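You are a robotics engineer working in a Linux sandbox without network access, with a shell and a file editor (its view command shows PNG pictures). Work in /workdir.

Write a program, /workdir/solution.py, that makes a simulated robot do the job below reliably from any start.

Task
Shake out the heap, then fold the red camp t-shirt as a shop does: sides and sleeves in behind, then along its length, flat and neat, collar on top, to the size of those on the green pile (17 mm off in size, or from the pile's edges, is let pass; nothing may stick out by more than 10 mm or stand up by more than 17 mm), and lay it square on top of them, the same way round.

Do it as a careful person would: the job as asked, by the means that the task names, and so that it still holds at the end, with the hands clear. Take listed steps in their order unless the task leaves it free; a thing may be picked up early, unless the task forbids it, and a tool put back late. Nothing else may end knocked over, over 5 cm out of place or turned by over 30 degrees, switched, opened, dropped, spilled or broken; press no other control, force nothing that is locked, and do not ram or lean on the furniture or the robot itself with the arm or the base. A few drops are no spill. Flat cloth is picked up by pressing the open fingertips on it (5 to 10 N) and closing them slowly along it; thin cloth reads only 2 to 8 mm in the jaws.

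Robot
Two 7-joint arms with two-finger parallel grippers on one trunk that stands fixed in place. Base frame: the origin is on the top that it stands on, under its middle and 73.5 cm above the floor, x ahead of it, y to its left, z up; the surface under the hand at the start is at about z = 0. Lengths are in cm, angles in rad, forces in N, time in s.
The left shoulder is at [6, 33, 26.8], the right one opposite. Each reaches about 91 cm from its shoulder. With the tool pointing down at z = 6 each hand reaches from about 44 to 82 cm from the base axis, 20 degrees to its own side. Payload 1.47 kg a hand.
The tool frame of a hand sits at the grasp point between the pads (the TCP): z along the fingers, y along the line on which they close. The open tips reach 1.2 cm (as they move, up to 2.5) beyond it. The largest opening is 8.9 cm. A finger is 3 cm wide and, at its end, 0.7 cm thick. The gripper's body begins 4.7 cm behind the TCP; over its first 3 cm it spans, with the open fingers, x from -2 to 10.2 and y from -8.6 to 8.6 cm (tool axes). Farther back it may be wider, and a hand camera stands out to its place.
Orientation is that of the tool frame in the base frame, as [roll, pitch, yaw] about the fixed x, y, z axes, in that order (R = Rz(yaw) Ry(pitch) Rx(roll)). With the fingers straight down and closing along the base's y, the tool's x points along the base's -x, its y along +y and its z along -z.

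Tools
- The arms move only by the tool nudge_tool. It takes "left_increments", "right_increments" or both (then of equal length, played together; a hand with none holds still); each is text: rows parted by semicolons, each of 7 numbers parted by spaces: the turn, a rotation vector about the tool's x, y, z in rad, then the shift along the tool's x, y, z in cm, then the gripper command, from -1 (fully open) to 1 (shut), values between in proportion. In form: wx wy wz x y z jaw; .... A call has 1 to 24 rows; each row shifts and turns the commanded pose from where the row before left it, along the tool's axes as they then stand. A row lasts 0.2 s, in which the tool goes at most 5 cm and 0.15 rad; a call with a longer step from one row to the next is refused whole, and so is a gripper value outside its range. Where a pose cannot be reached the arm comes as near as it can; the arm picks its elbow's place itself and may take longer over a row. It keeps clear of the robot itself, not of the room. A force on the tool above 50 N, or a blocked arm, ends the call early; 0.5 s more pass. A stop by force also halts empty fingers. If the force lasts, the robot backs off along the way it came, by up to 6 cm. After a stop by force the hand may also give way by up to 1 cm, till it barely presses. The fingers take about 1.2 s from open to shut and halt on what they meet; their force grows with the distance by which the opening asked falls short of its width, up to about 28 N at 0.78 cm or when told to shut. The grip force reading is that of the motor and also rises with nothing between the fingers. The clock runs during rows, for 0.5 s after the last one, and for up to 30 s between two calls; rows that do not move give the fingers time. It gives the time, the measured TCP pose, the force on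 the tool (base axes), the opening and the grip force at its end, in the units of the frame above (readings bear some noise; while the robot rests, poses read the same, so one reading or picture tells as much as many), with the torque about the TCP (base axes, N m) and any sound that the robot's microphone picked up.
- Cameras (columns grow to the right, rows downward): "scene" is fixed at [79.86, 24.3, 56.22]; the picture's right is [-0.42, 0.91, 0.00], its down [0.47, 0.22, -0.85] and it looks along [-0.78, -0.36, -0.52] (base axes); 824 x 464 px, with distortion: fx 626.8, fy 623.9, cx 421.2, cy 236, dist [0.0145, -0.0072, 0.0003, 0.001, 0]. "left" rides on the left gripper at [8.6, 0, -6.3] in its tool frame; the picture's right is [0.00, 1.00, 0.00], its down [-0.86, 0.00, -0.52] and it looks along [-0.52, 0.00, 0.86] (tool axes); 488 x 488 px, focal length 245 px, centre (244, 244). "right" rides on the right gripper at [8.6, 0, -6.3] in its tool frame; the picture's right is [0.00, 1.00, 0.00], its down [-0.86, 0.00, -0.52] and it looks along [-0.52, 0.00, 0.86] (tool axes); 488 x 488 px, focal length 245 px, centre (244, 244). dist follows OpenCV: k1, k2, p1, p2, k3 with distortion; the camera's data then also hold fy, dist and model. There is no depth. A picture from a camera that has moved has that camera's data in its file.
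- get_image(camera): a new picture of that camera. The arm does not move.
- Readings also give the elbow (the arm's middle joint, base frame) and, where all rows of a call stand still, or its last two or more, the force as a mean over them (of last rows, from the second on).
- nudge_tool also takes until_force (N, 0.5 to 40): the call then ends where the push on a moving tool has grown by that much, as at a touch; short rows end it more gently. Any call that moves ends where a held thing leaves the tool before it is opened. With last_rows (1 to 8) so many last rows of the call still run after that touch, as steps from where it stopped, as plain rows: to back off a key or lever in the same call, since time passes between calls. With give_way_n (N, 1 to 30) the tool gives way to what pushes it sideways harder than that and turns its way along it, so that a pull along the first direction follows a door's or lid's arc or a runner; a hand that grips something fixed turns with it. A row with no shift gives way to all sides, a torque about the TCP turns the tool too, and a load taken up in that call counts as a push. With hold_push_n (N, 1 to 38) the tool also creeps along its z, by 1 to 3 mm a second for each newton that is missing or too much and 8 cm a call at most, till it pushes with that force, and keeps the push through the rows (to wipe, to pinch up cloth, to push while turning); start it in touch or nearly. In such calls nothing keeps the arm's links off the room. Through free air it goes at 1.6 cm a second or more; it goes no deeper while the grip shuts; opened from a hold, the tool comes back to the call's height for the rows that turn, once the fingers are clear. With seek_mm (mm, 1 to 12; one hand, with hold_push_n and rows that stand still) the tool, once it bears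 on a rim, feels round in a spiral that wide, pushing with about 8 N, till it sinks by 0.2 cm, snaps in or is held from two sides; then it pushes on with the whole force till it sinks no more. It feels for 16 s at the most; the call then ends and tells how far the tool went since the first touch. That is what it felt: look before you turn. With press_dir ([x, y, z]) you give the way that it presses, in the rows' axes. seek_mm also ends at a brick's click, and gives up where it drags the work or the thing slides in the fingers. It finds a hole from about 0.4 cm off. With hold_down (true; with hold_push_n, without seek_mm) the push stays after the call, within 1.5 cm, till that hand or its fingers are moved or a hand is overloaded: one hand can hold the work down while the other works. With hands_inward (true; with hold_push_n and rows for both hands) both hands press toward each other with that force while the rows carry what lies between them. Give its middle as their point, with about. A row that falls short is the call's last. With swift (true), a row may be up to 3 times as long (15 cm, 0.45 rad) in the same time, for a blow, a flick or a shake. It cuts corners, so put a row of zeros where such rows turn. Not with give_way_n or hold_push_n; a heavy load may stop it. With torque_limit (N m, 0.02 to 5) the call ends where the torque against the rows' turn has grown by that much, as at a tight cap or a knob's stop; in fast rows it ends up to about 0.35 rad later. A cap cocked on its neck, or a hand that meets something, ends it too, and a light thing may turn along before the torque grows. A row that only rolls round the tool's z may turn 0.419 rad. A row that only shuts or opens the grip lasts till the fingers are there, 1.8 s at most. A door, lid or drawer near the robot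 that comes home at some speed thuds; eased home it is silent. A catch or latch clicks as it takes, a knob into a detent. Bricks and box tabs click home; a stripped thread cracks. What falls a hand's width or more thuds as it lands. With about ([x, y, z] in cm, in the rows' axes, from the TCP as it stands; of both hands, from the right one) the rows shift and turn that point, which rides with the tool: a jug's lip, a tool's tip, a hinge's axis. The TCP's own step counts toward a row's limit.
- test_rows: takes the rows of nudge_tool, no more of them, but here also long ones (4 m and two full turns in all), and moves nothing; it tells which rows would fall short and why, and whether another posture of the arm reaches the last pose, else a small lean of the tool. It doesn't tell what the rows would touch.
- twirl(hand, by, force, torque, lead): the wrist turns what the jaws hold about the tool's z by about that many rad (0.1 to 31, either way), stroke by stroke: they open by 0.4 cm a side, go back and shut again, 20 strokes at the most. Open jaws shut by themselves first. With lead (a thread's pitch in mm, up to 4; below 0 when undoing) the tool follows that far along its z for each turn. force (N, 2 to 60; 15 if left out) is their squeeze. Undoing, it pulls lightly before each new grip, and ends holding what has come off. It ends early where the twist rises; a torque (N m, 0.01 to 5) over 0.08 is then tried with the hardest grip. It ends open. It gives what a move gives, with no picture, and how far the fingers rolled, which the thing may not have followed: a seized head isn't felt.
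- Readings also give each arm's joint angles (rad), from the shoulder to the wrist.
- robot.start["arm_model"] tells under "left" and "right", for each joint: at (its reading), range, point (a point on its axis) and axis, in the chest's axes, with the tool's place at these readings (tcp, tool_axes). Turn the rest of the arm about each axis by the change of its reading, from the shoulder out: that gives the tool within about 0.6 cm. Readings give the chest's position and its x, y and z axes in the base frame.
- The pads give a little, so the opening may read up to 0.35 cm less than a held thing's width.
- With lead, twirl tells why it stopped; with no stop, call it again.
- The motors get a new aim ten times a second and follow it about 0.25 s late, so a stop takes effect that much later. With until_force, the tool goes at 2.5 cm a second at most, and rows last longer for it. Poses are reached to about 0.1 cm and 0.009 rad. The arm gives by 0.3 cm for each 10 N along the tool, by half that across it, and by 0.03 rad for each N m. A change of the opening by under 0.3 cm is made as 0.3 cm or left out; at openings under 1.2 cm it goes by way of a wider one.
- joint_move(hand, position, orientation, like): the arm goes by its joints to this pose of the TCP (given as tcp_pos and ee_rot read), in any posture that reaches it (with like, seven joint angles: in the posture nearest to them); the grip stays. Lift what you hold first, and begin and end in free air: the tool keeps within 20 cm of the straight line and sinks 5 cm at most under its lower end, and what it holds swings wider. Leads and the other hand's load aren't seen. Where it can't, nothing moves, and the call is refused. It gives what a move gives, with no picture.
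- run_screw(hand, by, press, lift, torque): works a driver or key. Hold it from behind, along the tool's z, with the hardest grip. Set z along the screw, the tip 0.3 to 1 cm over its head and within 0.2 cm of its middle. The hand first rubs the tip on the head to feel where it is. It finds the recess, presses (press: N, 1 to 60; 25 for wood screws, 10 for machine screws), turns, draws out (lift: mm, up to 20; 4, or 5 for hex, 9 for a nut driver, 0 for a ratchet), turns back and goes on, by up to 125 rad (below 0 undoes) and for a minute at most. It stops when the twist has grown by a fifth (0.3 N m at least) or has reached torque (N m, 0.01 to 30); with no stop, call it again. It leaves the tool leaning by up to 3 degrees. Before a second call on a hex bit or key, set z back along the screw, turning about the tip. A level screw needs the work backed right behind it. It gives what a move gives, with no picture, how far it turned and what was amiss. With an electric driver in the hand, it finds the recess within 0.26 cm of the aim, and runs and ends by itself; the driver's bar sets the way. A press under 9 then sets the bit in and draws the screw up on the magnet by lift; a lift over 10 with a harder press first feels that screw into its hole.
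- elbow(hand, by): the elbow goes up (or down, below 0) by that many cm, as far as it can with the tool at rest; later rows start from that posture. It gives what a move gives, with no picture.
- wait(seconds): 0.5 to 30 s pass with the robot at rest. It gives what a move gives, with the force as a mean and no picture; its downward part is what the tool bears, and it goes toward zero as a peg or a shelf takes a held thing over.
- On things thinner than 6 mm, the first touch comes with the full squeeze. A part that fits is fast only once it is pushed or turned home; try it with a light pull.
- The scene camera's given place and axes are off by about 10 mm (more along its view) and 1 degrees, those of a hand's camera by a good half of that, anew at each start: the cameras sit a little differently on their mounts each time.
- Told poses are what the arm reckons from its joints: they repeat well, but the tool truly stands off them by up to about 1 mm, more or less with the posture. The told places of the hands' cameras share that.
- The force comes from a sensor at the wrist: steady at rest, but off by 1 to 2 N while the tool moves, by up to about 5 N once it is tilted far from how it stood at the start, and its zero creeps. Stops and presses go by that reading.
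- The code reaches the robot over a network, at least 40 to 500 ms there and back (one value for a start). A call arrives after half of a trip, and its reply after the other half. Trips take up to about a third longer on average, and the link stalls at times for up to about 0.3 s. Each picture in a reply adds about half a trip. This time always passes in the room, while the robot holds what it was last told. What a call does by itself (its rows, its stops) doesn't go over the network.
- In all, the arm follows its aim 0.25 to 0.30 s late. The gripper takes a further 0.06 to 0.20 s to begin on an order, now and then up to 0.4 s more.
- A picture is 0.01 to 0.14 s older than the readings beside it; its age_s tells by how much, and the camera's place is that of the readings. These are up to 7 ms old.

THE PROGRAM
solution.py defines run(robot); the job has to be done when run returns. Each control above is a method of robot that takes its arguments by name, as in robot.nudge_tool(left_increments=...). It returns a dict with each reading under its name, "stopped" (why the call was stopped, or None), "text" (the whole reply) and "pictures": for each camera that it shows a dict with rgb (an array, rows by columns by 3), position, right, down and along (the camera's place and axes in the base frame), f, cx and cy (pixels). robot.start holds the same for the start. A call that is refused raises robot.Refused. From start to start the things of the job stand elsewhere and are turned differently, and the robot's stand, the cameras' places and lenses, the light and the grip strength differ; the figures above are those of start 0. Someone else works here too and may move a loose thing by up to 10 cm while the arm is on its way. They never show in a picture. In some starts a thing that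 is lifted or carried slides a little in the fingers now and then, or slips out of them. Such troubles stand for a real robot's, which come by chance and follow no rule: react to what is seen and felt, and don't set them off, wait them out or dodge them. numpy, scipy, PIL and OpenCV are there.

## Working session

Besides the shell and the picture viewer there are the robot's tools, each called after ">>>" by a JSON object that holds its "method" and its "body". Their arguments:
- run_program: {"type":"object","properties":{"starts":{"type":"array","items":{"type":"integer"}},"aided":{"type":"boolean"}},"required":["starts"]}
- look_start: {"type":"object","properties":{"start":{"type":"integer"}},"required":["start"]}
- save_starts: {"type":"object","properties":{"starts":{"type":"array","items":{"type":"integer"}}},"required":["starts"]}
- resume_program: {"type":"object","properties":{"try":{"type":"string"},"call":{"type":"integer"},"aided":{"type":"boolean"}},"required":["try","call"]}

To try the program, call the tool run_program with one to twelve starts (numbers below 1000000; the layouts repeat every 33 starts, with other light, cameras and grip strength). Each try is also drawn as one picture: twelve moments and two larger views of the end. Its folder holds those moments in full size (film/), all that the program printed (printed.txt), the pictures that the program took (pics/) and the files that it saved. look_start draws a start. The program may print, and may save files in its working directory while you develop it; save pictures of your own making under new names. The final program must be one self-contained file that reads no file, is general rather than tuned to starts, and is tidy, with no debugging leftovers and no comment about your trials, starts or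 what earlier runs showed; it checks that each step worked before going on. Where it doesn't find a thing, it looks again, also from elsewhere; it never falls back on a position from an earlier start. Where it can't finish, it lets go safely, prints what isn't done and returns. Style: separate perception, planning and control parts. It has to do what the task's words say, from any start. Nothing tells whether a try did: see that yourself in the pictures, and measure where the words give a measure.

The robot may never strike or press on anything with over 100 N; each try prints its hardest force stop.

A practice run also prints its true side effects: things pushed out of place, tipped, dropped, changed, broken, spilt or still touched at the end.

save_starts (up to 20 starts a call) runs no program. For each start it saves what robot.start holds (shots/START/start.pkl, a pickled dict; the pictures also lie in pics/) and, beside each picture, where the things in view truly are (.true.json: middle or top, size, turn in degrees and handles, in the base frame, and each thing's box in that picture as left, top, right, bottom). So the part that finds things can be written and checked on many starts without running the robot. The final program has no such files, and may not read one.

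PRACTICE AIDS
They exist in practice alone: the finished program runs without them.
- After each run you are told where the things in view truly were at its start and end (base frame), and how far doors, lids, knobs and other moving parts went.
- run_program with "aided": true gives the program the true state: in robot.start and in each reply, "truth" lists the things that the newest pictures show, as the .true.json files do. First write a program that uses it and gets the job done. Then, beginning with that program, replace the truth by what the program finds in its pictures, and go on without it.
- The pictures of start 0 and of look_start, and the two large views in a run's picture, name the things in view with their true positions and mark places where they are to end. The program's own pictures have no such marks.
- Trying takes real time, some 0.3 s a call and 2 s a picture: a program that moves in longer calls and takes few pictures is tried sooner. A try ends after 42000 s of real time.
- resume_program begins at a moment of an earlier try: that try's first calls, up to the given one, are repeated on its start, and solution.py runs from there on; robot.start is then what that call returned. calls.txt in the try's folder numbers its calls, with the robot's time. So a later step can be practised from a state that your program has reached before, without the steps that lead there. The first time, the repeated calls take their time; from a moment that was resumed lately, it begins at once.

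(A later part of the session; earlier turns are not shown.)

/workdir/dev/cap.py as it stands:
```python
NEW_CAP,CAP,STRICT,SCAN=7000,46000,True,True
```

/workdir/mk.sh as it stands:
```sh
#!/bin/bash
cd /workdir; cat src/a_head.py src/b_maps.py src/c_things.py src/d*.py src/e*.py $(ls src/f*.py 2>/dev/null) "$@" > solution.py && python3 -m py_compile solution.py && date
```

```bash
cd /workdir; cat src/e_control.py
```

```text
# ---------------------------------------------------------------- control

WIDEST = 8.9


class Arms:
    """Moves the hands through poses and notices stops and poses that were not reached."""

    def __init__(self, robot):
        self.robot, self.reply = robot, robot.start
        self.asked = {hand: self.gap(hand) if self.gap(hand) > 1.5 else 0.0 for hand in HANDS}

    def time(self):
        return self.reply["t"]

    def gap(self, hand):
        return self.reply[hand + "_finger_gap"]

    def force(self, hand):
        return np.array(self.reply[hand + "_wrist_force"], float)

    def pose(self, hand):
        """The measured pose, with the opening that was last asked for."""
        axes = Rotation.from_euler("xyz", self.reply[hand + "_ee_rot"]).as_matrix()
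        tip = np.array(self.reply[hand + "_tcp_pos"], float) + FINGER * axes[:, 2]
        lean = unit(axes[:2, 2]) * math.acos(min(1.0, -axes[2, 2]))
        wound = easy_yaw(hand, tip) + SIDE[hand] * self.reply[hand + "_joint angles"][6]
        yaw = near_angle(heading(-(leaning(lean).T @ axes)[:2, 0]), wound, 2 * math.pi)
        return Pose(tip, yaw, lean, self.asked[hand])

    def poses(self, hands):
        return {hand: self.pose(hand) for hand in hands}

    def track(self, legs, step, turn):
        """Each hand's poses, row by row. A leg maps hands to poses and may name its least "rows"."""
        track = {hand: [self.pose(hand)] for hand in HANDS if any(hand in leg for leg in legs)}
        for leg in legs:
            spans = {hand: (poses[-1], leg.get(hand, poses[-1])) for hand, poses in track.items()}
            rows = max([leg.get("rows", 1)] + [a.rows_to(b, step, turn) for a, b in spans.values()])
            for hand, (a, b) in spans.items():
                track[hand] += [a.blend(b, (i + 1) / rows) for i in range(rows)]
        return track

    @staticmethod
    def increments(track, first, last):
        def row(a, b):
            axes = a.axes()
            numbers = [*Rotation.from_matrix(axes.T @ b.axes()).as_rotvec(), *(axes.T @ (b.tcp() - a.tcp())),
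                       np.clip(1 - 2 * b.gap / WIDEST, -1, 1)]
            return " ".join(f"{number:.5f}" for number in numbers)

        return {hand + "_increments": ";".join(map(row, poses[first:last], poses[first + 1:last + 1]))
                for hand, poses in track.items()}

    def can_reach(self, legs):
        track = self.track([{hand: leg[hand] for hand in HANDS if hand in leg} for leg in legs], 200.0, 1.6)
        reply = self.robot.test_rows(**self.increments(track, 0, 24))
        return not any("fall short" in key for key in reply)

    def move(self, legs, step=4.6, turn=0.14, slack=1.5, **options):
        """Runs the legs; returns False where until_force ended them."""
        track = self.track(legs, step, turn)
        count = len(next(iter(track.values()))) - 1
        share = math.ceil(count / math.ceil(count / 24))
        for first in range(0, count, share):
            last = min(first + share, count)
            try:
                self.reply = self.robot.nudge_tool(**self.increments(track, first, last), **options)
            except self.robot.Refused as refusal:
                raise Setback(str(refusal)) from refusal
            self.asked.update({hand: poses[last].gap for hand, poses in track.items()})
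            if self.reply["stopped"]:
                if "until_force" in options and "left the tool" not in self.reply["stopped"]:
                    return False
                raise Setback(self.reply["stopped"])
            for hand, poses in track.items():
                if np.linalg.norm(self.pose(hand).tip - poses[last].tip) > slack:
                    raise Setback(f"the {hand} hand did not reach its place")
        return True

    def swing(self, hand, pose):
        """Takes a hand to a pose by the joints, elbow up, unless the arm finds no way."""
        try:
            self.reply = self.robot.joint_move(hand=hand, position=pose.tcp().tolist(), like=posture(hand, pose),
                                               orientation=Rotation.from_matrix(pose.axes()).as_euler("xyz").tolist())
        except self.robot.Refused:
            return
        if self.reply["stopped"]:
            raise Setback(self.reply["stopped"])

    def raise_elbows(self):
        for hand in HANDS:
            if abs(self.reply[hand + "_joint angles"][2]) > 0.8:
                with suppress(self.robot.Refused):
                    self.reply = self.robot.elbow(hand=hand, by=25)

    def picture(self, hand):
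        return self.robot.get_image(camera=hand)["pictures"][hand]


class Hands(Arms):
    """The gestures with cloth: pinching, carrying, shaking, stretching and letting go."""

    def shut(self):
        return [hand for hand in HANDS if self.asked[hand] == 0]

    def empty(self):
        return [hand for hand in self.shut() if self.gap(hand) < 0.12]

    def travel(self, leg):
        """Takes the free hands up and on to the given poses, or else aside; tells whether they got there."""
        self.raise_elbows()
        free = self.poses(hand for hand in HANDS if hand not in self.shut())
        low = {hand: moved(hand, pose, z=CLEAR_HEIGHT - pose.tip[2])
               for hand, pose in free.items() if pose.tip[2] < CLEAR_HEIGHT - 2}
        if low:
            with suppress(Setback):
                self.move([low], slack=math.inf)
        goals = {hand: leg.get(hand) or parked(hand) for hand in sorted(free, key=lambda hand: (hand in leg, -free[hand].tip[2]))}

        def away():
            return {hand: pose for hand, pose in goals.items() if self.pose(hand).rows_to(pose, 1.5, 0.1) > 1}

        for _ in range(2):
            for hand, pose in away().items():
                self.swing(hand, pose)
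        return not any(hand in leg for hand in away())

    def first_reachable(self, paths):
        for legs in paths:
            if self.can_reach(legs):
                return legs
        raise OutOfReach("the arms do not reach")

    def take(self, moves):
        """Pinches the cloth for the first move that is within reach, and gives that move's path."""
        for move in moves:
            if move.suits_wrists() and self.travel(move.overhead()) and self.can_reach(move.preview()):
                break
        else:
            raise OutOfReach("the arms do not reach")
        self.move([move.hover(3.5), {"rows": 3, **move.hover()}])
        if any(self.force(hand)[2] > 6 for hand in move.pinches):
            raise Setback("a finger has met something hard")
        now = self.poses(move.pinches)
        shut = {hand: replace(pose, tip=pose.tip + move.pinches[hand].travel, gap=0.0) for hand, pose in now.items()}
        self.move([{"rows": 5, **now}, {"rows": 6, **shut}, {"rows": 1}], hold_push_n=7, slack=math.inf)
        held = self.poses(move.pinches)
        if self.empty() or any(self.gap(hand) > 1.6 for hand in held):
            self.open(held)
            raise Miss("the fingers did not get hold of the cloth")
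        return move.path(held)

    def carry(self, legs, **options):
        finished = self.move(legs, **{"slack": 4.0, **options})
        if self.empty():
            raise Setback("the shirt slipped out of the fingers")
        return finished

    def shake(self, stroke):
        up = self.poses(self.shut())
        down = {hand: moved(hand, pose, z=-stroke) for hand, pose in up.items()}
        self.carry([down, {"rows": 1}, up, {"rows": 1}] * 2, step=14.0, turn=0.4, swift=True)

    def width(self):
        return float(np.linalg.norm(self.pose(LEFT).xy - self.pose(RIGHT).xy))

    def stretch(self, goals, force):
        """Parts the hands toward their goals, but only until the cloth between them is just taut."""
        across, slack_forces = unit(self.pose(LEFT).xy - self.pose(RIGHT).xy), self.force(RIGHT) - self.force(LEFT)
        for _ in range(5):
            pull = (self.force(RIGHT) - self.force(LEFT) - slack_forces)[:2] @ across / 2
            if pull > 0.8 or self.carry([goals], step=0.4, until_force=force):
                return

    def open(self, hands):
        """Opens the fingers where they are and lifts them off."""
        now = self.poses(hands)
        self.move([{"rows": 3, **{hand: pose.shifted(z=0.2, gap=3.0) for hand, pose in now.items()}},
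                   {hand: moved(hand, pose, z=3.0, gap=3.0) for hand, pose in now.items()}], step=1.6, slack=math.inf)

    def pat(self, hand, pose):
        """Presses the fingertips lightly on a place; tells whether it was within reach."""
        above, near = ({hand: moved(hand, pose, z=z)} for z in (5.0, 2.4))
        if self.pose(hand).tip[2] > CLEAR_HEIGHT - 2:
            self.travel({hand: moved(hand, pose, z=CLEAR_HEIGHT - pose.tip[2])})
        if not self.can_reach([above, {hand: pose}]):
            return False
        self.move([above, near], step=3.0)
        self.move([{hand: pose.shifted(z=-0.3)}], step=0.5, until_force=9)
        self.move([above], step=3.0)
        return True

    def release(self, options):
        """Opens the fingers a little and takes them off the cloth, each hand by the first of its ways that it reaches."""
        ways = [next(filter(self.can_reach, each[:-1]), each[-1]) for each in options]
        first, *rest = ({hand: pose for part in parts for hand, pose in part.items()} for parts in zip(*ways))
        with suppress(Setback):  # a way that ends early is made up for when the hands rise
            self.move([{"rows": 3, **first}, *rest], step=1.6, slack=math.inf)
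```

```bash
cd /workdir; cat src/f_job.py; cat dev/spy.py dev/wrap.py
```

```text
# ---------------------------------------------------------------- the job

ATTEMPTS = 25
PATIENCE, TIME_LIMIT = 2000.0, 2600.0  # s; until then a flaw means folding anew, and a new attempt may begin
RIM = 0.45  # a folded shirt's rounded edges reach this far beyond what is seen of its top, and its collar three times as far


class Job:
    """The steps of the job. Each begins with a look that checks what the step before has left."""

    def __init__(self, robot):
        self.hands = Hands(robot)
        self.mounts = self.table = self.room = self.airing = self.folding = self.spread = self.view = None
        self.places, self.flaws = {}, {}

    # looking

    def survey(self):
        pictures = []
        for leg in SURVEY:
            self.hands.travel(leg)
            pictures += [(hand, self.hands.picture(hand)) for hand in HANDS]
        self.mounts = calibrate(pictures)
        views = [View(hand, picture, self.mounts[hand]) for hand, picture in pictures]
        self.table = find_table(views)
        for colour in ("red", "green"):
            found = filter(None, (find_cloth(view, 4.0, colour, grow(self.table, 3)) for view in views))
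            best = max(found, key=lambda cloth: (cloth.whole, area(cloth.mask)), default=None)
            self.places[colour] = best.middle() if best else np.array(LOOKOUTS[0], float)

    def look(self, xy, height, turn):
        hand = LEFT if xy[1] > 14 or RIGHT in self.hands.shut() else RIGHT
        self.hands.travel({hand: view_pose(hand, xy, height, SIDE[hand] * math.pi + turn)})
        self.view = View(hand, self.hands.picture(hand), self.mounts[hand])
        return self.view

    def seek(self, colour, z, height, turn=0.0):
        """Finds a shirt from straight above, where it was last or else from other places."""
        for xy in [self.places[colour]] + LOOKOUTS:
            cloth = find_cloth(self.look(xy, height, turn), z, colour, grow(self.table, 6))
            for _ in range(2):
                if cloth and not (cloth.whole and np.linalg.norm(cloth.middle() - xy) < height / 7):
                    xy = cloth.middle()
                    cloth = find_cloth(self.look(xy, height, turn), z, colour, grow(self.table, 6))
            if cloth:
                self.places[colour] = np.asarray(xy, float)
                return cloth
        raise Lost(f"no {colour} cloth is to be seen on the table")

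    def shirt(self, site, z, height=58.0):
        return self.seek("red", z, height, heading(site.ahead))

    def locate_pile(self):
        for turn in (0.0, 0.6, -0.6):
            cloth = self.seek("green", PILE_TOP - 0.6, 50.0, turn)
            if cloth.whole and 280 < area(cloth.mask) < 520 and area(cloth.printed) > 25:
                box = cloth.folded_box(cloth.toward_print())
                pile = Box(box.at(0, -RIM), box.ahead, box.width + 2 * RIM, box.length + 3 * RIM)
                if not self.room or pile.size_error(self.room.pile) < 1.2:
                    self.room = Room(self.table, pile)
                    return
        raise Setback("the top of the green pile is not in full view")

    def flat_shirt(self):
        """The shirt as it lies on its front at the folding site, and how much of its outline is in place."""
        cloth = self.shirt(self.folding, 0.5)
        hem = self.spread.frame() if self.spread else find_hem(cloth, -self.folding.ahead)
        if cloth.shows_front():
            raise Setback("the shirt lies on its back")
        if not hem:
            raise Setback("the hem does not lie straight")
        self.spread, share = fit_spread(cloth, hem, self.table)
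        return cloth, share

    def demand(self, what, error, limit):
        """Asks for neatness. Once time is short a flaw is only noted, so that the shirt still ends folded."""
        if error > limit:
            self.flaws[what] = f"{what} is {error:.1f} cm off"
            if self.hands.time() < PATIENCE:
                raise Setback(self.flaws[what])

    # opening out

    def take(self, moves):
        return self.hands.take(move for move in moves if self.room.admits(move.preview()))

    def release(self, ways, steps):
        self.hands.release([retreats(hand, self.hands.pose(hand), way, steps, self.room) for hand, way in ways.items()])

    def persist(self, step, *arguments):
        """Repeats a step whose pinch has missed, each time deeper into the cloth."""
        for depth in (0.0, 0.5, 1.0):
            try:
                return step(*arguments, depth)
            except Miss:
                continue
        raise Setback("the fingers do not get hold of the cloth")

    def trail(self, way, depth):
        """Lifts the shirt by its farthest tip in a way, shakes it and trails it, so that the opposite tip lies free."""
        cloth = self.shirt(self.airing, 1.0)
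        self.hands.carry(self.take(bundle_lifts(cloth, way, self.airing, self.room, depth)))
        self.places["red"] = self.airing.at(-4, 15)
        if LEFT in self.hands.shut():
            raise Setback("the shirt had to be fetched with the left hand")
        self.hands.shake(12.0)
        self.hands.carry(trail_legs(self.airing, self.hands.pose(RIGHT).yaw), slack=10.0)

    def take_far_tip(self, depth):
        holding = self.hands.pose(RIGHT)
        view = self.look(self.airing.at(10, 15), 50.0, heading(self.airing.ahead))
        cloth = find_cloth(view, 0.6, "red", grow(self.table, 6))
        if not cloth:
            raise Setback("the shirt has not come along")
        corner = cloth.corner(lambda points: np.linalg.norm(points - holding.xy, axis=1))
        self.hands.carry(self.take(tip_lifts(corner, holding, self.airing, depth)))

    def take_diagonal(self, way):
        self.persist(self.trail, way)
        self.persist(self.take_far_tip)

    def take_sleeves(self, depth):
        """The draped shirt's farthest tip is a sleeve; of its near corners the other sleeve is the farther from it."""
        cloth = self.shirt(self.airing, 0.6)
        far = cloth.corner(lambda points: self.airing.local(points)[:, 1] + 0.3 * np.abs(self.airing.local(points)[:, 0]))
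        ends = [cloth.corner(lambda points: points @ (self.airing.outward(hand) - 0.5 * self.airing.ahead)) for hand in HANDS]
        near = max(ends, key=lambda end: np.linalg.norm(end[0] - far[0]))
        self.hands.carry(self.take(corner_lifts([far, near], self.airing, CORNER_HANG, depth)))

    def take_hem(self, outward, depth):
        cloth = self.shirt(self.airing, 0.6)
        hem = find_hem(cloth, outward)
        if not hem:
            raise Setback("the hem does not lie free")
        self.hands.carry(self.take(hem_lifts(cloth, hem, self.folding, depth)))

    def drape(self, site, widest, hang):
        """Stretches and shakes the shirt that hangs from both hands, and lays it down toward the robot."""
        self.hands.stretch(parted(self.hands.poses(HANDS), widest), 1.8)
        width = self.hands.width()
        self.hands.shake(7.0)
        self.hands.raise_elbows()
        self.hands.carry(lay_legs(site, self.hands.poses(HANDS), width, hang), step=3.6, slack=6.0)
        self.release({hand: -site.ahead for hand in HANDS}, sweep_off(3.2 if site is self.folding else 2.0))
        self.places["red"], self.spread = site.at(0, hang / 2), None

    def open_out(self):
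        """From any state to one in which the shirt lies on its back with the hem free on the far side.

        Which side comes to lie on top depends on the tip that the right hand holds, so another tip turns the shirt over.
        """
        ahead = self.airing.ahead
        near_left = unit(self.airing.outward(LEFT) - 0.5 * ahead)
        self.persist(self.trail, near_left)
        self.release({RIGHT: self.airing.outward(RIGHT)}, sweep_off(2.0))
        self.take_diagonal(near_left)
        for _ in range(7):
            self.drape(self.airing, 47.0, CORNER_HANG)
            cloth = self.shirt(self.airing, 0.6)
            if find_hem(cloth, ahead):
                if cloth.shows_front():
                    return
                self.take_diagonal(near_left)
            elif cloth.shows_front() and area(cloth.mask) > 650:
                self.take_diagonal(ahead)
            else:
                self.persist(self.take_sleeves)
        raise Setback("the shirt does not come open")

    def pull_sleeves(self, depth):
        cloth, _ = self.flat_shirt()
        lift, goals = self.take(sleeve_pulls(cloth, self.spread, self.room, depth))
        self.hands.carry([lift])
        self.hands.stretch(goals, 1.4)
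        self.release({hand: self.spread.frame().outward(hand) for hand in HANDS}, sweep_off(3.0))

    def smooth_out(self):
        """Draws the sleeves out and tells whether the shirt is fit to be folded; the folds hide a turned-over cuff."""
        for least_cover in (0.85, 0.5, 0.4):
            cloth, share = self.flat_shirt()
            if share < 0.8 or np.linalg.norm(self.spread.axes[1]) < 0.965:
                return False
            cover = sleeve_cover(cloth, self.spread, self.table)
            if cover > least_cover or cover < 0.25 or least_cover < 0.5:
                return cover > least_cover
            self.persist(self.pull_sleeves)

    def lay_flat(self):
        for outward in (self.airing.ahead, -self.folding.ahead, -self.folding.ahead):
            self.persist(self.take_hem, outward)
            self.drape(self.folding, 28.8, HEM_HANG)
            if self.smooth_out():
                return
        raise Setback("the shirt does not lie flat")

    # folding

    def fold_parts(self, side, parts, depth):
        cloth, half = self.shirt(self.folding, 0.5), self.room.pile.width / 2
        if side == LEFT:
            errors = half_widths(cloth, self.spread.frame(), RIGHT) - half
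            self.demand("the first side", max(errors.max(), -0.6 * errors.min()), 1.5)
            half -= np.clip(np.median(errors), -0.8, 0.8)
        self.hands.carry(self.take(side_folds(cloth, self.spread, side, parts, half, self.room, depth)), step=3.5)
        self.release({hand: -self.spread.frame().outward(side) for hand in self.hands.shut()}, sweep_off(2.2))

    def fold_side(self, side):
        """Folds a side in with both hands, or part by part where there is room for one hand only."""
        try:
            self.persist(self.fold_parts, side, ("sleeve", "hem"))
        except OutOfReach:
            for part in ("hem", "sleeve"):
                self.persist(self.fold_parts, side, (part,))

    def strip(self):
        cloth = self.shirt(self.folding, 0.8)
        strip = find_strip(cloth, self.spread.frame().ahead)
        self.demand("the width", abs(strip.width - self.room.pile.width), 1.7)
        return cloth, strip

    def draw_in(self, depth):
        """Where the shoulders hang over the table's edge, takes them back onto it."""
        cloth, strip = self.strip()
        if overhang(strip, self.room) > 1.5:
            self.hands.carry(self.take(strip_pleats(cloth, strip, self.room, depth)), step=2.5)
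            self.release({hand: strip.outward(hand) for hand in HANDS}, UNHOOK)

    def fold_length(self, depth):
        cloth, strip = self.strip()
        self.hands.carry(self.take(length_folds(cloth, strip, self.room, depth)), step=3.5)
        self.places["red"] = (self.hands.pose(LEFT).xy + self.hands.pose(RIGHT).xy) / 2 + 8 * strip.ahead
        self.release({hand: -strip.ahead for hand in HANDS}, sweep_off(4.0))

    def packet(self, z, ahead):
        cloth = self.seek("red", z, 40.5 + z)
        if not cloth.shows_front():
            raise Setback("the shirt's front is not on top")
        packet = cloth.folded_box(ahead)
        self.demand("an edge", cloth.jut(packet), 1.0)
        return cloth, packet

    def stack(self, depth):
        self.locate_pile()
        cloth, packet = self.packet(1.8, self.spread.frame().ahead)
        self.demand("the size", replace(packet, length=packet.length - 0.5).size_error(self.room.pile), 1.8)
        lift = self.take(packet_lifts(cloth, packet, depth))
        held, pile = self.hands.poses(HANDS), self.room.pile
        self.hands.carry(lift, step=3.5)
        legs = self.hands.first_reachable(stackings(packet, held, replace(pile, centre=pile.at(0.25, 0))))
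        self.places["red"] = pile.centre
        self.hands.carry(legs[:2], step=3.0)
        self.hands.raise_elbows()
        self.hands.carry(legs[2:], step=2.0)
        self.release({hand: pile.outward(hand) for hand in HANDS}, UNHOOK)

    def check_landing(self):
        if np.linalg.norm(self.seek("red", PILE_TOP + 1.8, PILE_TOP + 42.3).middle() - self.room.pile.centre) > 3.0:
            raise Setback("the shirt has not come to lie on the pile")

    def flatten(self):
        pile = self.room.pile
        places = pat_places(pile)
        for hand in sorted(HANDS, key=lambda hand: abs(np.linalg.norm(pile.centre - SHOULDER[hand]) - 45)):
            places = [pose.xy for pose in pat_poses(hand, pile, places) if not self.hands.pat(hand, pose)]

    def inspect(self):
        """Checks the stacked shirt against where the pile was, and against what is still to be seen of it."""
        self.flaws, pile = {}, self.room.pile
        cloth, packet = self.packet(PILE_TOP + 1.8, pile.ahead)
        self.demand("the size", packet.size_error(pile), 1.5)
        self.demand("the place", np.abs(pile.local(packet.corners()) - pile.local(pile.corners())).max(), 1.6)
        green = find_cloth(self.view, PILE_TOP, "green", self.table & (distance_map(pile.centre) < 26))
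        if green:
            self.demand("the pile's edge", -np.percentile(clearance(packet.mask())[green.mask], 1), 1.7)

    # the whole

    def attempt(self):
        if not self.room:
            self.locate_pile()
        self.airing = self.room.airing_site()
        self.open_out()
        with suppress(Setback):
            self.locate_pile()
        self.folding = self.room.folding_site()
        self.lay_flat()
        for side in (RIGHT, LEFT):
            self.fold_side(side)
        self.persist(self.draw_in)
        self.persist(self.fold_length)
        self.persist(self.stack)
        self.check_landing()
        with suppress(Setback):
            self.flatten()
        self.inspect()

    def put_down(self):
        """Lays down what the hands still hold and takes them clear."""
        holding = [hand for hand in self.hands.shut() if hand not in self.hands.empty()]
        carrier = next((hand for hand in holding[::-1] if self.hands.pose(hand).tip[2] > 14), None)
        for _ in range(3):
            try:
                others = [hand for hand in self.hands.shut() if hand != carrier]
                if others:
                    self.hands.open(others)
                self.hands.travel({})
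                if carrier in self.hands.shut():
                    self.hands.move(put_down_legs(carrier, self.hands.pose(carrier), self.airing), slack=math.inf)
                    self.hands.open([carrier])
                    self.places["red"] = self.airing.at(0, 15)
                return self.hands.travel({})
            except Setback as setback:
                print("While letting go:", setback)


def run(robot):
    job = Job(robot)
    try:
        job.survey()
        for _ in range(ATTEMPTS):
            try:
                job.attempt()
                break
            except Setback as setback:
                if job.hands.time() > TIME_LIMIT:
                    raise
                print("Starting again:", setback)
                job.put_down()
        else:
            raise Setback("no attempt came to its end")
        flaws = ", ".join(job.flaws.values())
        print(f"Not done neatly: {flaws}." if flaws else "The red shirt lies folded on the green pile.")
    except (Lost, Setback) as trouble:
        print(f"Not done, the shirt is not folded and stacked: {trouble}.")
    finally:
        job.put_down()
import pickle as _pk, time as _tm, sys as _sys
class Spy:
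    "development wrapper: logs calls and truth to files"
    def __init__(s,robot):
        s.r=robot; s.start=robot.start; s.Refused=robot.Refused; s.n=0; s.t0=_tm.time(); s.f=open("log.txt","w"); s.rec=[]; s.truth=None; s.pile=None; s.notes={}
        s.take(robot.start); s.rec.append(dict(n=0,kind="start",truth=robot.start.get("truth"),notes=s.notes))
    def take(s,rep):
        for t in rep.get("truth") or []:
            if "red" in t["name"]: s.truth=t
            if "green" in t["name"] and t["centre"][2]>3: s.pile=t
    def log(s,*a): s.f.write(" ".join(map(str,a))+"\n"); s.f.flush()
    def tag(s):
        f=_sys._getframe(2); names=[]
        while f and f.f_code.co_name!="run":
            if f.f_code.co_name not in("move","picture","<listcomp>","<dictcomp>","<genexpr>"): names.append(f.f_code.co_name)
            f=f.f_back
        return "/".join(names[:2][::-1])
    def __getattr__(s,name):
        fn=getattr(s.r,name)
        def call(**kw):
            try: rep=fn(**kw)
            except s.Refused as e:
                s.log(f"[-] REFUSED {name} {s.tag()}",kw.get("hand"),[round(x) for x in kw.get("position",[])],str(e)[:100]); raise
            s.n+=1; s.take(rep); tag=s.tag()
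            if name=="get_image":
                s.log(f"[{s.n}] look {kw['camera']} {tag}",s.truth and [s.truth[k] for k in("own_corners","neck","lies_open","top_z")])
                s.rec.append(dict(n=s.n,kind="look",tag=tag,cam=kw["camera"],truth=rep.get("truth")))
                _pk.dump(s.rec,open("rec.pkl","wb"))
            elif name=="test_rows":
                s.log(f"[{s.n}] test {tag}",*[k[0]+" "+v[v.find("("):][:110] for k,v in rep.items() if "fall short" in k])
            elif "t" in rep:
                s.log(f"[{s.n}] {tag} t={rep['t']} real={_tm.time()-s.t0:.0f}",*[f"| {h[0]} {[round(x,1) for x in rep[h+'_tcp_pos']]} F{rep[h+'_wrist_force']} g{rep[h+'_finger_gap']} e{rep[h+'_elbow'][2]:.0f} j{rep[h+'_joint angles'][2]:.1f},{rep[h+'_joint angles'][6]:.1f}".replace(", ",",") for h in ("left","right")],
                      "STOP "+str(rep["stopped"])[:150] if rep["stopped"] else "",*[l[:220] for l in rep["text"].split("\n") if "short" in l or "sound" in l or "slid" in l])
            return rep
        return call
_run, _Job = run, Job
class Cap(Exception): pass
class Job(_Job):
    def real(s): return _tm.time()-s.hands.robot.t0
    def survey(s):
        super().survey(); r=s.hands.robot
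        r.notes.update(mounts=s.mounts,table=np.packbits(s.table))
    def note(s):
        s.hands.robot.notes.update(pile=vars(s.room.pile),airing=vars(s.airing),folding=s.folding and vars(s.folding))
    def lay_flat(s):
        s.note(); super().lay_flat()
    def open_out(s):
        s.note()
        if s.real()>NEW_CAP: raise Cap
        super().open_out()
    def shirt(s,*a,**k):
        if s.real()>CAP: raise Cap
        return super().shirt(*a,**k)
    def demand(s,what,error,limit):
        print(f"{what}: {error:.1f} cm off")
        if STRICT: return super().demand(what,error,limit)
    def flat_shirt(s,*a):
        c,share=super().flat_shirt(*a)
        if s.spread and _sys._getframe(1).f_code.co_name=="smooth_out": print(f"laid out: {share:.2f} sleeves {sleeve_cover(c,s.spread,s.table):.2f}, length {np.linalg.norm(s.spread.axes[1]):.3f}")
        return c,share
    def scan(s,xy,height,turn,base):
        for k in (0,-1,1):
            hand=LEFT if xy[1]>14 else RIGHT
            s.hands.travel({hand:view_pose(hand,xy+k*base*perp(direction(turn)),height,SIDE[hand]*math.pi+turn)}); s.hands.picture(hand)
    def stack(s,depth):
        super().stack(depth); s.note()
    def inspect(s):
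        super().inspect(); P=s.room.pile
        if SCAN: s.scan(P.centre,38,heading(P.ahead),9)
def run(robot):
    global print
    robot=Spy(robot); print=lambda *a: robot.log("##",*a)
    try: _run(robot)
    except Cap: print("CAP")
    except Exception:
        import traceback; print("CRASH",traceback.format_exc())
    finally: _pk.dump(robot.rec,open("rec.pkl","wb"))
```

```bash
cd /workdir; ./mk.sh dev/spy.py dev/wrap.py dev/cap.py; cp -r src old/src_037; mkdir -p /tmp/m; cd /tmp/m && python3 /workdir/dev/mock.py 8; grep '##' log.txt
```

```text
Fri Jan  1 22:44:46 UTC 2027
## laid out: 1.00 sleeves 0.84, length 1.004
## laid out: 1.00 sleeves 1.00, length 1.004
## the first side: 0.2 cm off
## the width: 1.0 cm off
## the width: 1.0 cm off
## an edge: 0.0 cm off
## the size: 1.3 cm off
## an edge: 0.1 cm off
## the size: 0.9 cm off
## the place: 0.9 cm off
## The red shirt lies folded on the green pile.
```

>>> {"method": "run_program", "body": {"starts": [78,84,91,70,97,86,87,96,68,80,81,67], "aided": true}}

```text
start 78: the program ran to its end; ended at 761 s after 397 calls; force stops 0; side effects: none; picture: runs/037_start78/film.png
truly, at the start (base frame, cm): red camp t-shirt middle [30.2, -16.5, 2.9], its own corners (two of the hem, then the upper outer ends) [[25.1, -13.6, 0.1], [31.4, -14.2, 0.1], [38.4, -13.4, 0.2], [23.2, -19.4, 0.1]], the middle of its top edge [36.0, -17.3, 1.7], 21% lying open; folded green t-shirt middle [31.6, 12.1, 4.0], turned 112.0 degrees; folded green t-shirt middle [31.9, 11.8, 1.9], turned 110.0 degrees; shirt board middle [32.0, 11.9, 0.5], turned 111.0 degrees
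truly, at the end (base frame, cm): red camp t-shirt middle [31.4, -41.9, 1.1], its own corners (two of the hem, then the upper outer ends) [[40.9, -18.1, 0.9], [35.1, -33.6, 2.2], [32.8, -59.8, 3.2], [29.9, -27.1, 0.1]], the middle of its top edge [36.6, -46.3, 0.2], 40% lying open; folded green t-shirt middle [31.6, 12.1, 4.0], turned 112.0 degrees

start 84: the program ran to its end; ended at 687 s after 309 calls; force stops 0; side effects: none; picture: runs/037_start84/film.png
truly, at the start (base frame, cm): red camp t-shirt middle [22.6, -14.3, 2.9], its own corners (two of the hem, then the upper outer ends) [[19.0, -9.7, 0.1], [24.6, -12.7, 0.1], [31.4, -14.6, 0.2], [15.0, -14.4, 0.1]], the middle of its top edge [27.7, -17.3, 1.7], 21% lying open; folded green t-shirt middle [29.4, 25.9, 4.0], turned 105.0 degrees; folded green t-shirt middle [29.5, 25.0, 1.9], turned 102.0 degrees; shirt board middle [29.8, 25.7, 0.5], turned 104.0 degrees
truly, at the end (base frame, cm): red camp t-shirt middle [25.8, -31.8, 2.7], its own corners (two of the hem, then the upper outer ends) [[33.5, -32.7, 1.9], [22.7, -15.2, 0.2], [29.8, -26.0, 0.1], [29.9, -45.4, 1.8]], the middle of its top edge [26.2, -36.5, 2.1], 24% lying open; folded green t-shirt middle [29.4, 25.9, 4.0], turned 105.0 degrees; folded green t-shirt middle [29.5, 25.0, 1.9], turned 102.0 degrees; shirt board middle [29.8, 25.7, 0.5], turned 104.0 degrees

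start 91: the program ran to its end; ended at 572 s after 293 calls; force stops 0; side effects: camp tee is still touched; picture: runs/037_start91/film.png
truly, at the start (base frame, cm): red camp t-shirt middle [27.2, -12.3, 2.9], its own corners (two of the hem, then the upper outer ends) [[23.3, -8.0, 0.1], [29.1, -10.6, 0.1], [36.0, -12.0, 0.2], [19.7, -12.9, 0.1]], the middle of its top edge [32.5, -14.9, 1.7], 20% lying open; folded green t-shirt middle [28.3, 20.3, 4.0], turned 77.0 degrees; folded green t-shirt middle [28.5, 20.2, 1.9], turned 74.0 degrees; shirt board middle [28.5, 20.0, 0.5], turned 76.0 degrees
truly, at the end (base frame, cm): red camp t-shirt middle [22.9, -35.2, 1.5], its own corners (two of the hem, then the upper outer ends) [[14.2, -17.4, 0.9], [13.6, -39.2, 1.5], [9.4, -40.3, 5.0], [45.4, -28.2, 0.2]], the middle of its top edge [25.1, -40.8, 0.4], 43% lying open; folded green t-shirt middle [28.3, 20.3, 4.0], turned 77.0 degrees; folded green t-shirt middle [28.5, 20.2, 1.9], turned 74.0 degrees; shirt board middle [28.5, 20.0, 0.5], turned 76.0 degrees

start 70: the program ran to its end; ended at 742 s after 349 calls; force stops 0; side effects: none; picture: runs/037_start70/film.png
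truly, at the start (base frame, cm): red camp t-shirt middle [22.4, -2.4, 2.9], its own corners (two of the hem, then the upper outer ends) [[22.7, 3.5, 0.1], [25.0, -2.5, 0.1], [28.9, -8.3, 0.2], [16.6, 2.5, 0.1]], the middle of its top edge [24.4, -7.9, 1.7], 21% lying open; folded green t-shirt middle [53.6, 28.0, 4.0], turned 67.0 degrees; folded green t-shirt middle [53.6, 27.6, 1.9], turned 64.0 degrees; shirt board middle [53.8, 27.6, 0.5], turned 66.0 degrees
truly, at the end (base frame, cm): red camp t-shirt middle [17.1, -1.3, 1.1], its own corners (two of the hem, then the upper outer ends) [[14.5, -13.0, 1.0], [40.4, -3.0, 0.6], [21.4, 23.7, 0.6], [5.0, -4.4, 1.7]], the middle of its top edge [23.0, -2.4, 0.7], 46% lying open; folded green t-shirt middle [53.6, 28.0, 4.0], turned 67.0 degrees; folded green t-shirt middle [53.6, 27.6, 1.9], turned 64.0 degrees; shirt board middle [53.8, 27.6, 0.5], turned 66.0 degrees

start 97: the program ran to its end; ended at 841 s after 364 calls; force stops 0; side effects: none; picture: runs/037_start97/film.png
truly, at the start (base frame, cm): red camp t-shirt middle [18.6, -10.9, 2.9], its own corners (two of the hem, then the upper outer ends) [[17.2, -5.2, 0.1], [21.2, -10.2, 0.1], [26.6, -14.6, 0.2], [11.7, -7.9, 0.1]], the middle of its top edge [22.2, -15.6, 1.7], 20% lying open; folded green t-shirt middle [57.3, 9.7, 4.0], turned 67.0 degrees; folded green t-shirt middle [57.3, 9.3, 1.9], turned 65.0 degrees; shirt board middle [57.4, 9.3, 0.5], turned 66.0 degrees
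truly, at the end (base frame, cm): red camp t-shirt middle [26.4, -5.7, 2.6], its own corners (two of the hem, then the upper outer ends) [[27.9, -7.1, 1.4], [15.5, 11.4, 0.2], [25.7, 0.2, 0.1], [36.0, -15.8, 1.2]], the middle of its top edge [32.0, -4.8, 4.6], 25% lying open

start 86: the program ran to its end; ended at 904 s after 442 calls; force stops 0; side effects: none; picture: runs/037_start86/film.png
truly, at the start (base frame, cm): red camp t-shirt middle [21.1, -5.6, 2.9], its own corners (two of the hem, then the upper outer ends) [[16.8, -1.6, 0.1], [22.8, -3.6, 0.1], [29.9, -4.3, 0.2], [13.7, -6.9, 0.1]], the middle of its top edge [26.7, -7.6, 1.7], 20% lying open; folded green t-shirt middle [29.0, 30.0, 4.0], turned 95.0 degrees; folded green t-shirt middle [28.9, 29.4, 1.9], turned 92.0 degrees; shirt board middle [29.3, 29.7, 0.5], turned 94.0 degrees
truly, at the end (base frame, cm): red camp t-shirt middle [28.6, -29.4, 2.4], its own corners (two of the hem, then the upper outer ends) [[26.5, -34.2, 0.1], [29.9, -10.8, 0.3], [26.0, -18.5, 0.5], [33.2, -42.1, 1.8]], the middle of its top edge [27.5, -34.8, 0.6], 25% lying open; folded green t-shirt middle [29.0, 30.0, 4.0], turned 95.0 degrees; folded green t-shirt middle [28.9, 29.4, 1.9], turned 92.0 degrees; shirt board middle [29.3, 29.7, 0.5], turned 94.0 degrees

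start 87: the program ran to its end; ended at 978 s after 438 calls; force stops 0; side effects: none; picture: runs/037_start87/film.png
truly, at the start (base frame, cm): red camp t-shirt middle [28.4, 1.3, 2.9], its own corners (two of the hem, then the upper outer ends) [[22.6, 2.0, 0.1], [28.7, 3.9, 0.1], [34.8, 7.4, 0.2], [23.2, -4.1, 0.1]], the middle of its top edge [34.1, 2.9, 1.7], 20% lying open; folded green t-shirt middle [35.2, 28.8, 4.0], turned 93.0 degrees; folded green t-shirt middle [35.3, 28.4, 1.9], turned 90.0 degrees; shirt board middle [35.5, 28.5, 0.5], turned 91.0 degrees
truly, at the end (base frame, cm): red camp t-shirt middle [27.6, -32.1, 2.3], its own corners (two of the hem, then the upper outer ends) [[30.9, -17.3, 0.2], [35.1, -29.7, 0.3], [33.8, -41.8, 0.9], [26.1, -22.4, 0.1]], the middle of its top edge [30.5, -37.9, 0.8], 23% lying open; folded green t-shirt middle [35.2, 28.8, 4.0], turned 93.0 degrees; folded green t-shirt middle [35.3, 28.4, 1.9], turned 90.0 degrees; shirt board middle [35.5, 28.5, 0.5], turned 91.0 degrees

start 96: the program ran to its end; ended at 791 s after 416 calls; force stops 0; side effects: none; picture: runs/037_start96/film.png
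truly, at the start (base frame, cm): red camp t-shirt middle [28.7, -1.7, 2.9], its own corners (two of the hem, then the upper outer ends) [[24.5, 2.5, 0.1], [30.5, 0.2, 0.1], [37.4, -0.7, 0.2], [21.2, -2.7, 0.1]], the middle of its top edge [34.1, -3.9, 1.7], 20% lying open; folded green t-shirt middle [32.7, 28.4, 4.0], turned 72.0 degrees; folded green t-shirt middle [32.9, 27.9, 1.9], turned 69.0 degrees; shirt board middle [32.9, 28.1, 0.5], turned 71.0 degrees
truly, at the end (base frame, cm): red camp t-shirt middle [29.1, -33.3, 2.3], its own corners (two of the hem, then the upper outer ends) [[34.4, -33.4, 0.2], [31.6, -25.4, 0.2], [31.2, -16.3, 0.2], [31.8, -46.9, 1.0]], the middle of its top edge [35.9, -34.6, 2.0], 25% lying open; folded green t-shirt middle [32.7, 28.4, 4.0], turned 72.0 degrees; folded green t-shirt middle [32.9, 27.9, 1.9], turned 69.0 degrees; shirt board middle [32.9, 28.1, 0.5], turned 71.0 degrees

start 68: the program ran to its end; ended at 766 s after 345 calls; force stops 0; side effects: none; picture: runs/037_start68/film.png
truly, at the start (base frame, cm): red camp t-shirt middle [24.4, 7.3, 2.9], its own corners (two of the hem, then the upper outer ends) [[18.7, 8.7, 0.1], [25.0, 9.8, 0.1], [31.5, 12.6, 0.2], [18.6, 2.6, 0.1]], the middle of its top edge [30.3, 8.2, 1.7], 21% lying open; folded green t-shirt middle [34.3, 51.2, 4.0], turned 71.0 degrees; folded green t-shirt middle [34.4, 50.6, 1.9], turned 68.0 degrees; shirt board middle [34.4, 50.8, 0.5], turned 69.0 degrees
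truly, at the end (base frame, cm): red camp t-shirt middle [37.3, -3.2, 1.3], its own corners (two of the hem, then the upper outer ends) [[21.7, -8.9, 1.3], [21.4, 0.1, 1.6], [40.6, -6.6, 4.7], [39.2, -0.6, 3.9]], the middle of its top edge [50.2, -1.4, 0.2], 40% lying open; folded green t-shirt middle [34.3, 51.2, 4.0], turned 71.0 degrees; folded green t-shirt middle [34.4, 50.6, 1.9], turned 68.0 degrees; shirt board middle [34.4, 50.8, 0.5], turned 69.0 degrees

start 80: the program ran to its end; ended at 840 s after 411 calls; force stops 0; side effects: none; picture: runs/037_start80/film.png
truly, at the start (base frame, cm): red camp t-shirt middle [37.1, 2.9, 2.9], its own corners (two of the hem, then the upper outer ends) [[31.3, 3.6, 0.1], [37.4, 5.5, 0.1], [43.5, 9.0, 0.1], [31.9, -2.5, 0.1]], the middle of its top edge [42.8, 4.5, 1.7], 21% lying open; folded green t-shirt middle [24.9, 25.0, 4.0], turned 148.0 degrees; folded green t-shirt middle [25.6, 24.4, 1.9], turned 145.0 degrees; shirt board middle [25.3, 25.1, 0.5], turned 147.0 degrees
truly, at the end (base frame, cm): red camp t-shirt middle [32.8, -28.3, 2.4], its own corners (two of the hem, then the upper outer ends) [[36.9, -14.3, 0.2], [41.5, -26.3, 1.5], [39.4, -38.0, 0.7], [29.9, -21.1, 0.1]], the middle of its top edge [33.8, -35.3, 1.6], 22% lying open; folded green t-shirt middle [24.9, 25.0, 4.0], turned 148.0 degrees; folded green t-shirt middle [25.6, 24.4, 1.9], turned 145.0 degrees; shirt board middle [25.3, 25.1, 0.5], turned 147.0 degrees

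start 81: the program ran to its end; ended at 722 s after 355 calls; force stops 0; side effects: none; picture: runs/037_start81/film.png
truly, at the start (base frame, cm): red camp t-shirt middle [46.1, -11.7, 2.9], its own corners (two of the hem, then the upper outer ends) [[40.6, -13.5, 0.1], [45.3, -9.3, 0.1], [49.4, -3.5, 0.2], [43.6, -18.8, 0.1]], the middle of its top edge [50.6, -7.9, 1.7], 20% lying open; folded green t-shirt middle [29.1, 14.4, 4.0], turned 128.0 degrees; folded green t-shirt middle [29.0, 14.7, 1.9], turned 125.0 degrees; shirt board middle [29.5, 14.3, 0.5], turned 127.0 degrees
truly, at the end (base frame, cm): red camp t-shirt middle [44.7, -42.0, 1.8], its own corners (two of the hem, then the upper outer ends) [[51.8, -61.6, 0.9], [53.5, -49.2, 0.6], [50.8, -29.1, 0.1], [45.1, -37.5, 0.1]], the middle of its top edge [43.8, -22.3, 2.1], 32% lying open; folded green t-shirt middle [29.1, 14.4, 4.0], turned 128.0 degrees; folded green t-shirt middle [29.0, 14.7, 1.9], turned 125.0 degrees; shirt board middle [29.5, 14.3, 0.5], turned 127.0 degrees

start 67: the program ran to its end; ended at 987 s after 409 calls; force stops 0; side effects: none; picture: runs/037_start67/film.png
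truly, at the start (base frame, cm): red camp t-shirt middle [49.4, -4.7, 2.9], its own corners (two of the hem, then the upper outer ends) [[43.9, -2.6, 0.1], [50.2, -2.2, 0.1], [57.0, -0.2, 0.2], [43.0, -8.7, 0.1]], the middle of its top edge [55.3, -4.4, 1.7], 20% lying open; folded green t-shirt middle [51.8, 41.4, 4.0], turned 102.0 degrees; folded green t-shirt middle [51.9, 40.5, 1.9], turned 99.0 degrees; shirt board middle [52.2, 41.2, 0.5], turned 100.0 degrees
truly, at the end (base frame, cm): red camp t-shirt middle [43.2, -6.8, 2.7], its own corners (two of the hem, then the upper outer ends) [[45.3, -10.2, 1.5], [38.2, 8.2, 0.2], [45.8, -3.5, 0.1], [46.0, -24.1, 0.9]], the middle of its top edge [41.2, -6.3, 3.4], 22% lying open; folded green t-shirt middle [51.8, 41.4, 4.0], turned 102.0 degrees; folded green t-shirt middle [51.9, 40.5, 1.9], turned 99.0 degrees; shirt board middle [52.2, 41.2, 0.5], turned 100.0 degrees
```

```bash
cd /workdir; cat dev/ev.sh; dev/ev.sh 037 | cut -c1-220 | head -150
```

```text
#!/bin/bash
# ev.sh RUN : events of every try with call number and robot time
for d in /workdir/runs/$1*; do s=${d##*start}; echo "== $s (L$((s%33)))"; awk '/^\[[0-9]/{n=substr($1,2)+0; if(match($0,/t=[0-9]+/)) t=substr($0,RSTART+2,RLENGTH-2)} /^##/{m=substr($0,4); sub(/ cm off/,"",m); sub(/; the commanded.*/,"",m); if(m~/^Starting again/){sub(/Starting again: /,"",m); printf "!! #%d t%d %s\n",n,t,substr(m,1,110)} else printf "%s; ",substr(m,1,120)} END{print ""}' $d/log.txt; done
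== 67 (L1)
!! #216 t516 the shirt does not come open
!! #401 t965 the shirt does not come open
CAP; 
== 68 (L2)
!! #217 t489 the shirt does not come open
laid out: 1.00 sleeves 0.51, length 1.033; laid out: 1.00 sleeves 0.91, length 0.987; the first side: 1.1; the width: 0.9; the width: 1.8; !! #342 t761 the width is 1.8
CAP; 
== 70 (L4)
!! #229 t489 the shirt does not come open
!! #339 t737 the arms do not reach
CAP; 
== 78 (L12)
!! #209 t413 the shirt has not come along
!! #260 t511 the arms do not reach
!! #378 t752 the shirt has not come along
CAP; 
== 80 (L14)
!! #223 t451 the shirt does not come open
!! #405 t824 the shirt does not come open
CAP; 
== 81 (L15)
!! #44 t86 the shirt has not come along
!! #69 t140 the shirt has not come along
!! #95 t200 the shirt has not come along
!! #121 t256 the shirt has not come along
!! #147 t312 the shirt has not come along
!! #172 t369 the shirt has not come along
!! #199 t425 the shirt has not come along
!! #224 t487 the shirt has not come along
!! #249 t543 the shirt has not come along
!! #274 t596 the shirt has not come along
!! #301 t657 the shirt has not come along
!! #328 t714 the shirt has not come along
CAP; 
== 84 (L18)
!! #87 t190 the arms do not reach
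!! #293 t667 the shirt does not come open
CAP; 
== 86 (L20)
!! #218 t444 the shirt does not come open
!! #436 t888 the shirt does not come open
CAP; 
== 87 (L21)
!! #226 t498 the shirt does not come open
!! #432 t960 the shirt does not come open
CAP; 
== 91 (L25)
!! #216 t430 the shirt does not come open
!! #289 t566 the arms do not reach
CAP; 
== 96 (L30)
laid out: 1.00 sleeves 0.82, length 1.027; laid out: 0.98 sleeves 1.00, length 1.016; the first side: 1.7; !! #198 t367 the first side is 1.7
!! #394 t769 the shirt does not come open
CAP; 
== 97 (L31)
laid out: 0.96 sleeves 0.54, length 1.040; laid out: 0.96 sleeves 0.62, length 1.010; the first side: 2.1; !! #158 t363 the first side is 2.1
!! #346 t822 the shirt does not come open
CAP; 
```

```bash
cd /workdir; cat dev/held.py; cat dev/lg.sh; dev/lg.sh 037_start67 1 120 | cut -c1-250 | head -130
```

```text
"what the hands held in each two-handed hang of the opening out, and what came of it"
import sys,re; sys.path.insert(0,'/workdir/dev')
from sh import *
import ast,collections
rows=[]
def lab(p,t):
    d=[np.linalg.norm(np.array(c[:2])-p) for c in t[0]+[t[1]]]
    return ''.join(k for k,x in zip('HhSsN',d) if x<5.0) or '-', d
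for d in sorted(sum((glob.glob('/workdir/runs/'+p) for p in sys.argv[1:]),[])):
    if not os.path.exists(d+'/log.txt'): continue
    t=None; held={}; seq=[]; pend=None; prev=''
    for l in open(d+'/log.txt'):
        m=re.match(r'\[(\d+)\] look \w+ (\S+) (\[.*\])',l)
        if m:
            t=ast.literal_eval(m[3])
            if pend and 'pile' not in m[2]: seq.append(f"{pend}={t[2]:.2f}#{m[1]}"); pend=None
            continue
        if l.startswith('## Starting'): seq.append('!'+l[19:].strip()[-14:].replace(' ','_')+'\n     '); continue
        m=re.match(r'\[(\d+)\] (\S+) t=',l)
        if not m or not t: continue
        P={h:(np.array(ast.literal_eval(p)),float(g)) for h,p,g in re.findall(r'\| ([lr]) (\[[^]]*\]) F\[[^]]*\] g([\d.]+)',l)}
        if m[2].endswith('/take') and prev.endswith('/take'):
            for h,(p,g) in P.items():
                if g<1.7 and p[2]<9 and h not in held: held[h]=lab(p[:2],t)[0]+f"{g*10:.0f}"
        if 'carry' in m[2] and m[2].split('/')[0] in('trail',) and P['r'][0][2]<8 and held.get('r'): seq.append('t:'+held['r'])
        if m[2]=='drape/carry' and len(held)==2: pend=f"({held['l']},{held['r']})"
        for h,(p,g) in P.items():
            if g>1.7: held.pop(h,None)
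        prev=m[2]
    print(d[-11:].replace('start',''),*seq)
#!/bin/bash
# lg.sh RUN FROM TO : compact log
awk -v a=$2 -v b=$3 '/^\[[0-9]/{n=substr($1,2)+0} n>=a&&n<=b' /workdir/runs/${1/_/_start}/log.txt | sed -E 's/ real=[0-9]+//; s/it found no way.*//; s/\(1 is at the shoulder\)//g; s/the commanded pose.*//; s/\| l \[2[67]\.[0-9],4[67]\.[0-9],30\.[0-9]\][^|]*//; s/\| r \[2[67]\.[0-9],-4[67]\.[0-9],30\.[0-9]\][^|S]*//' | cut -c1-${W:-260}awk: fatal: cannot open file `/workdir/runs/037_startstart67/log.txt' for reading: No such file or directory
```

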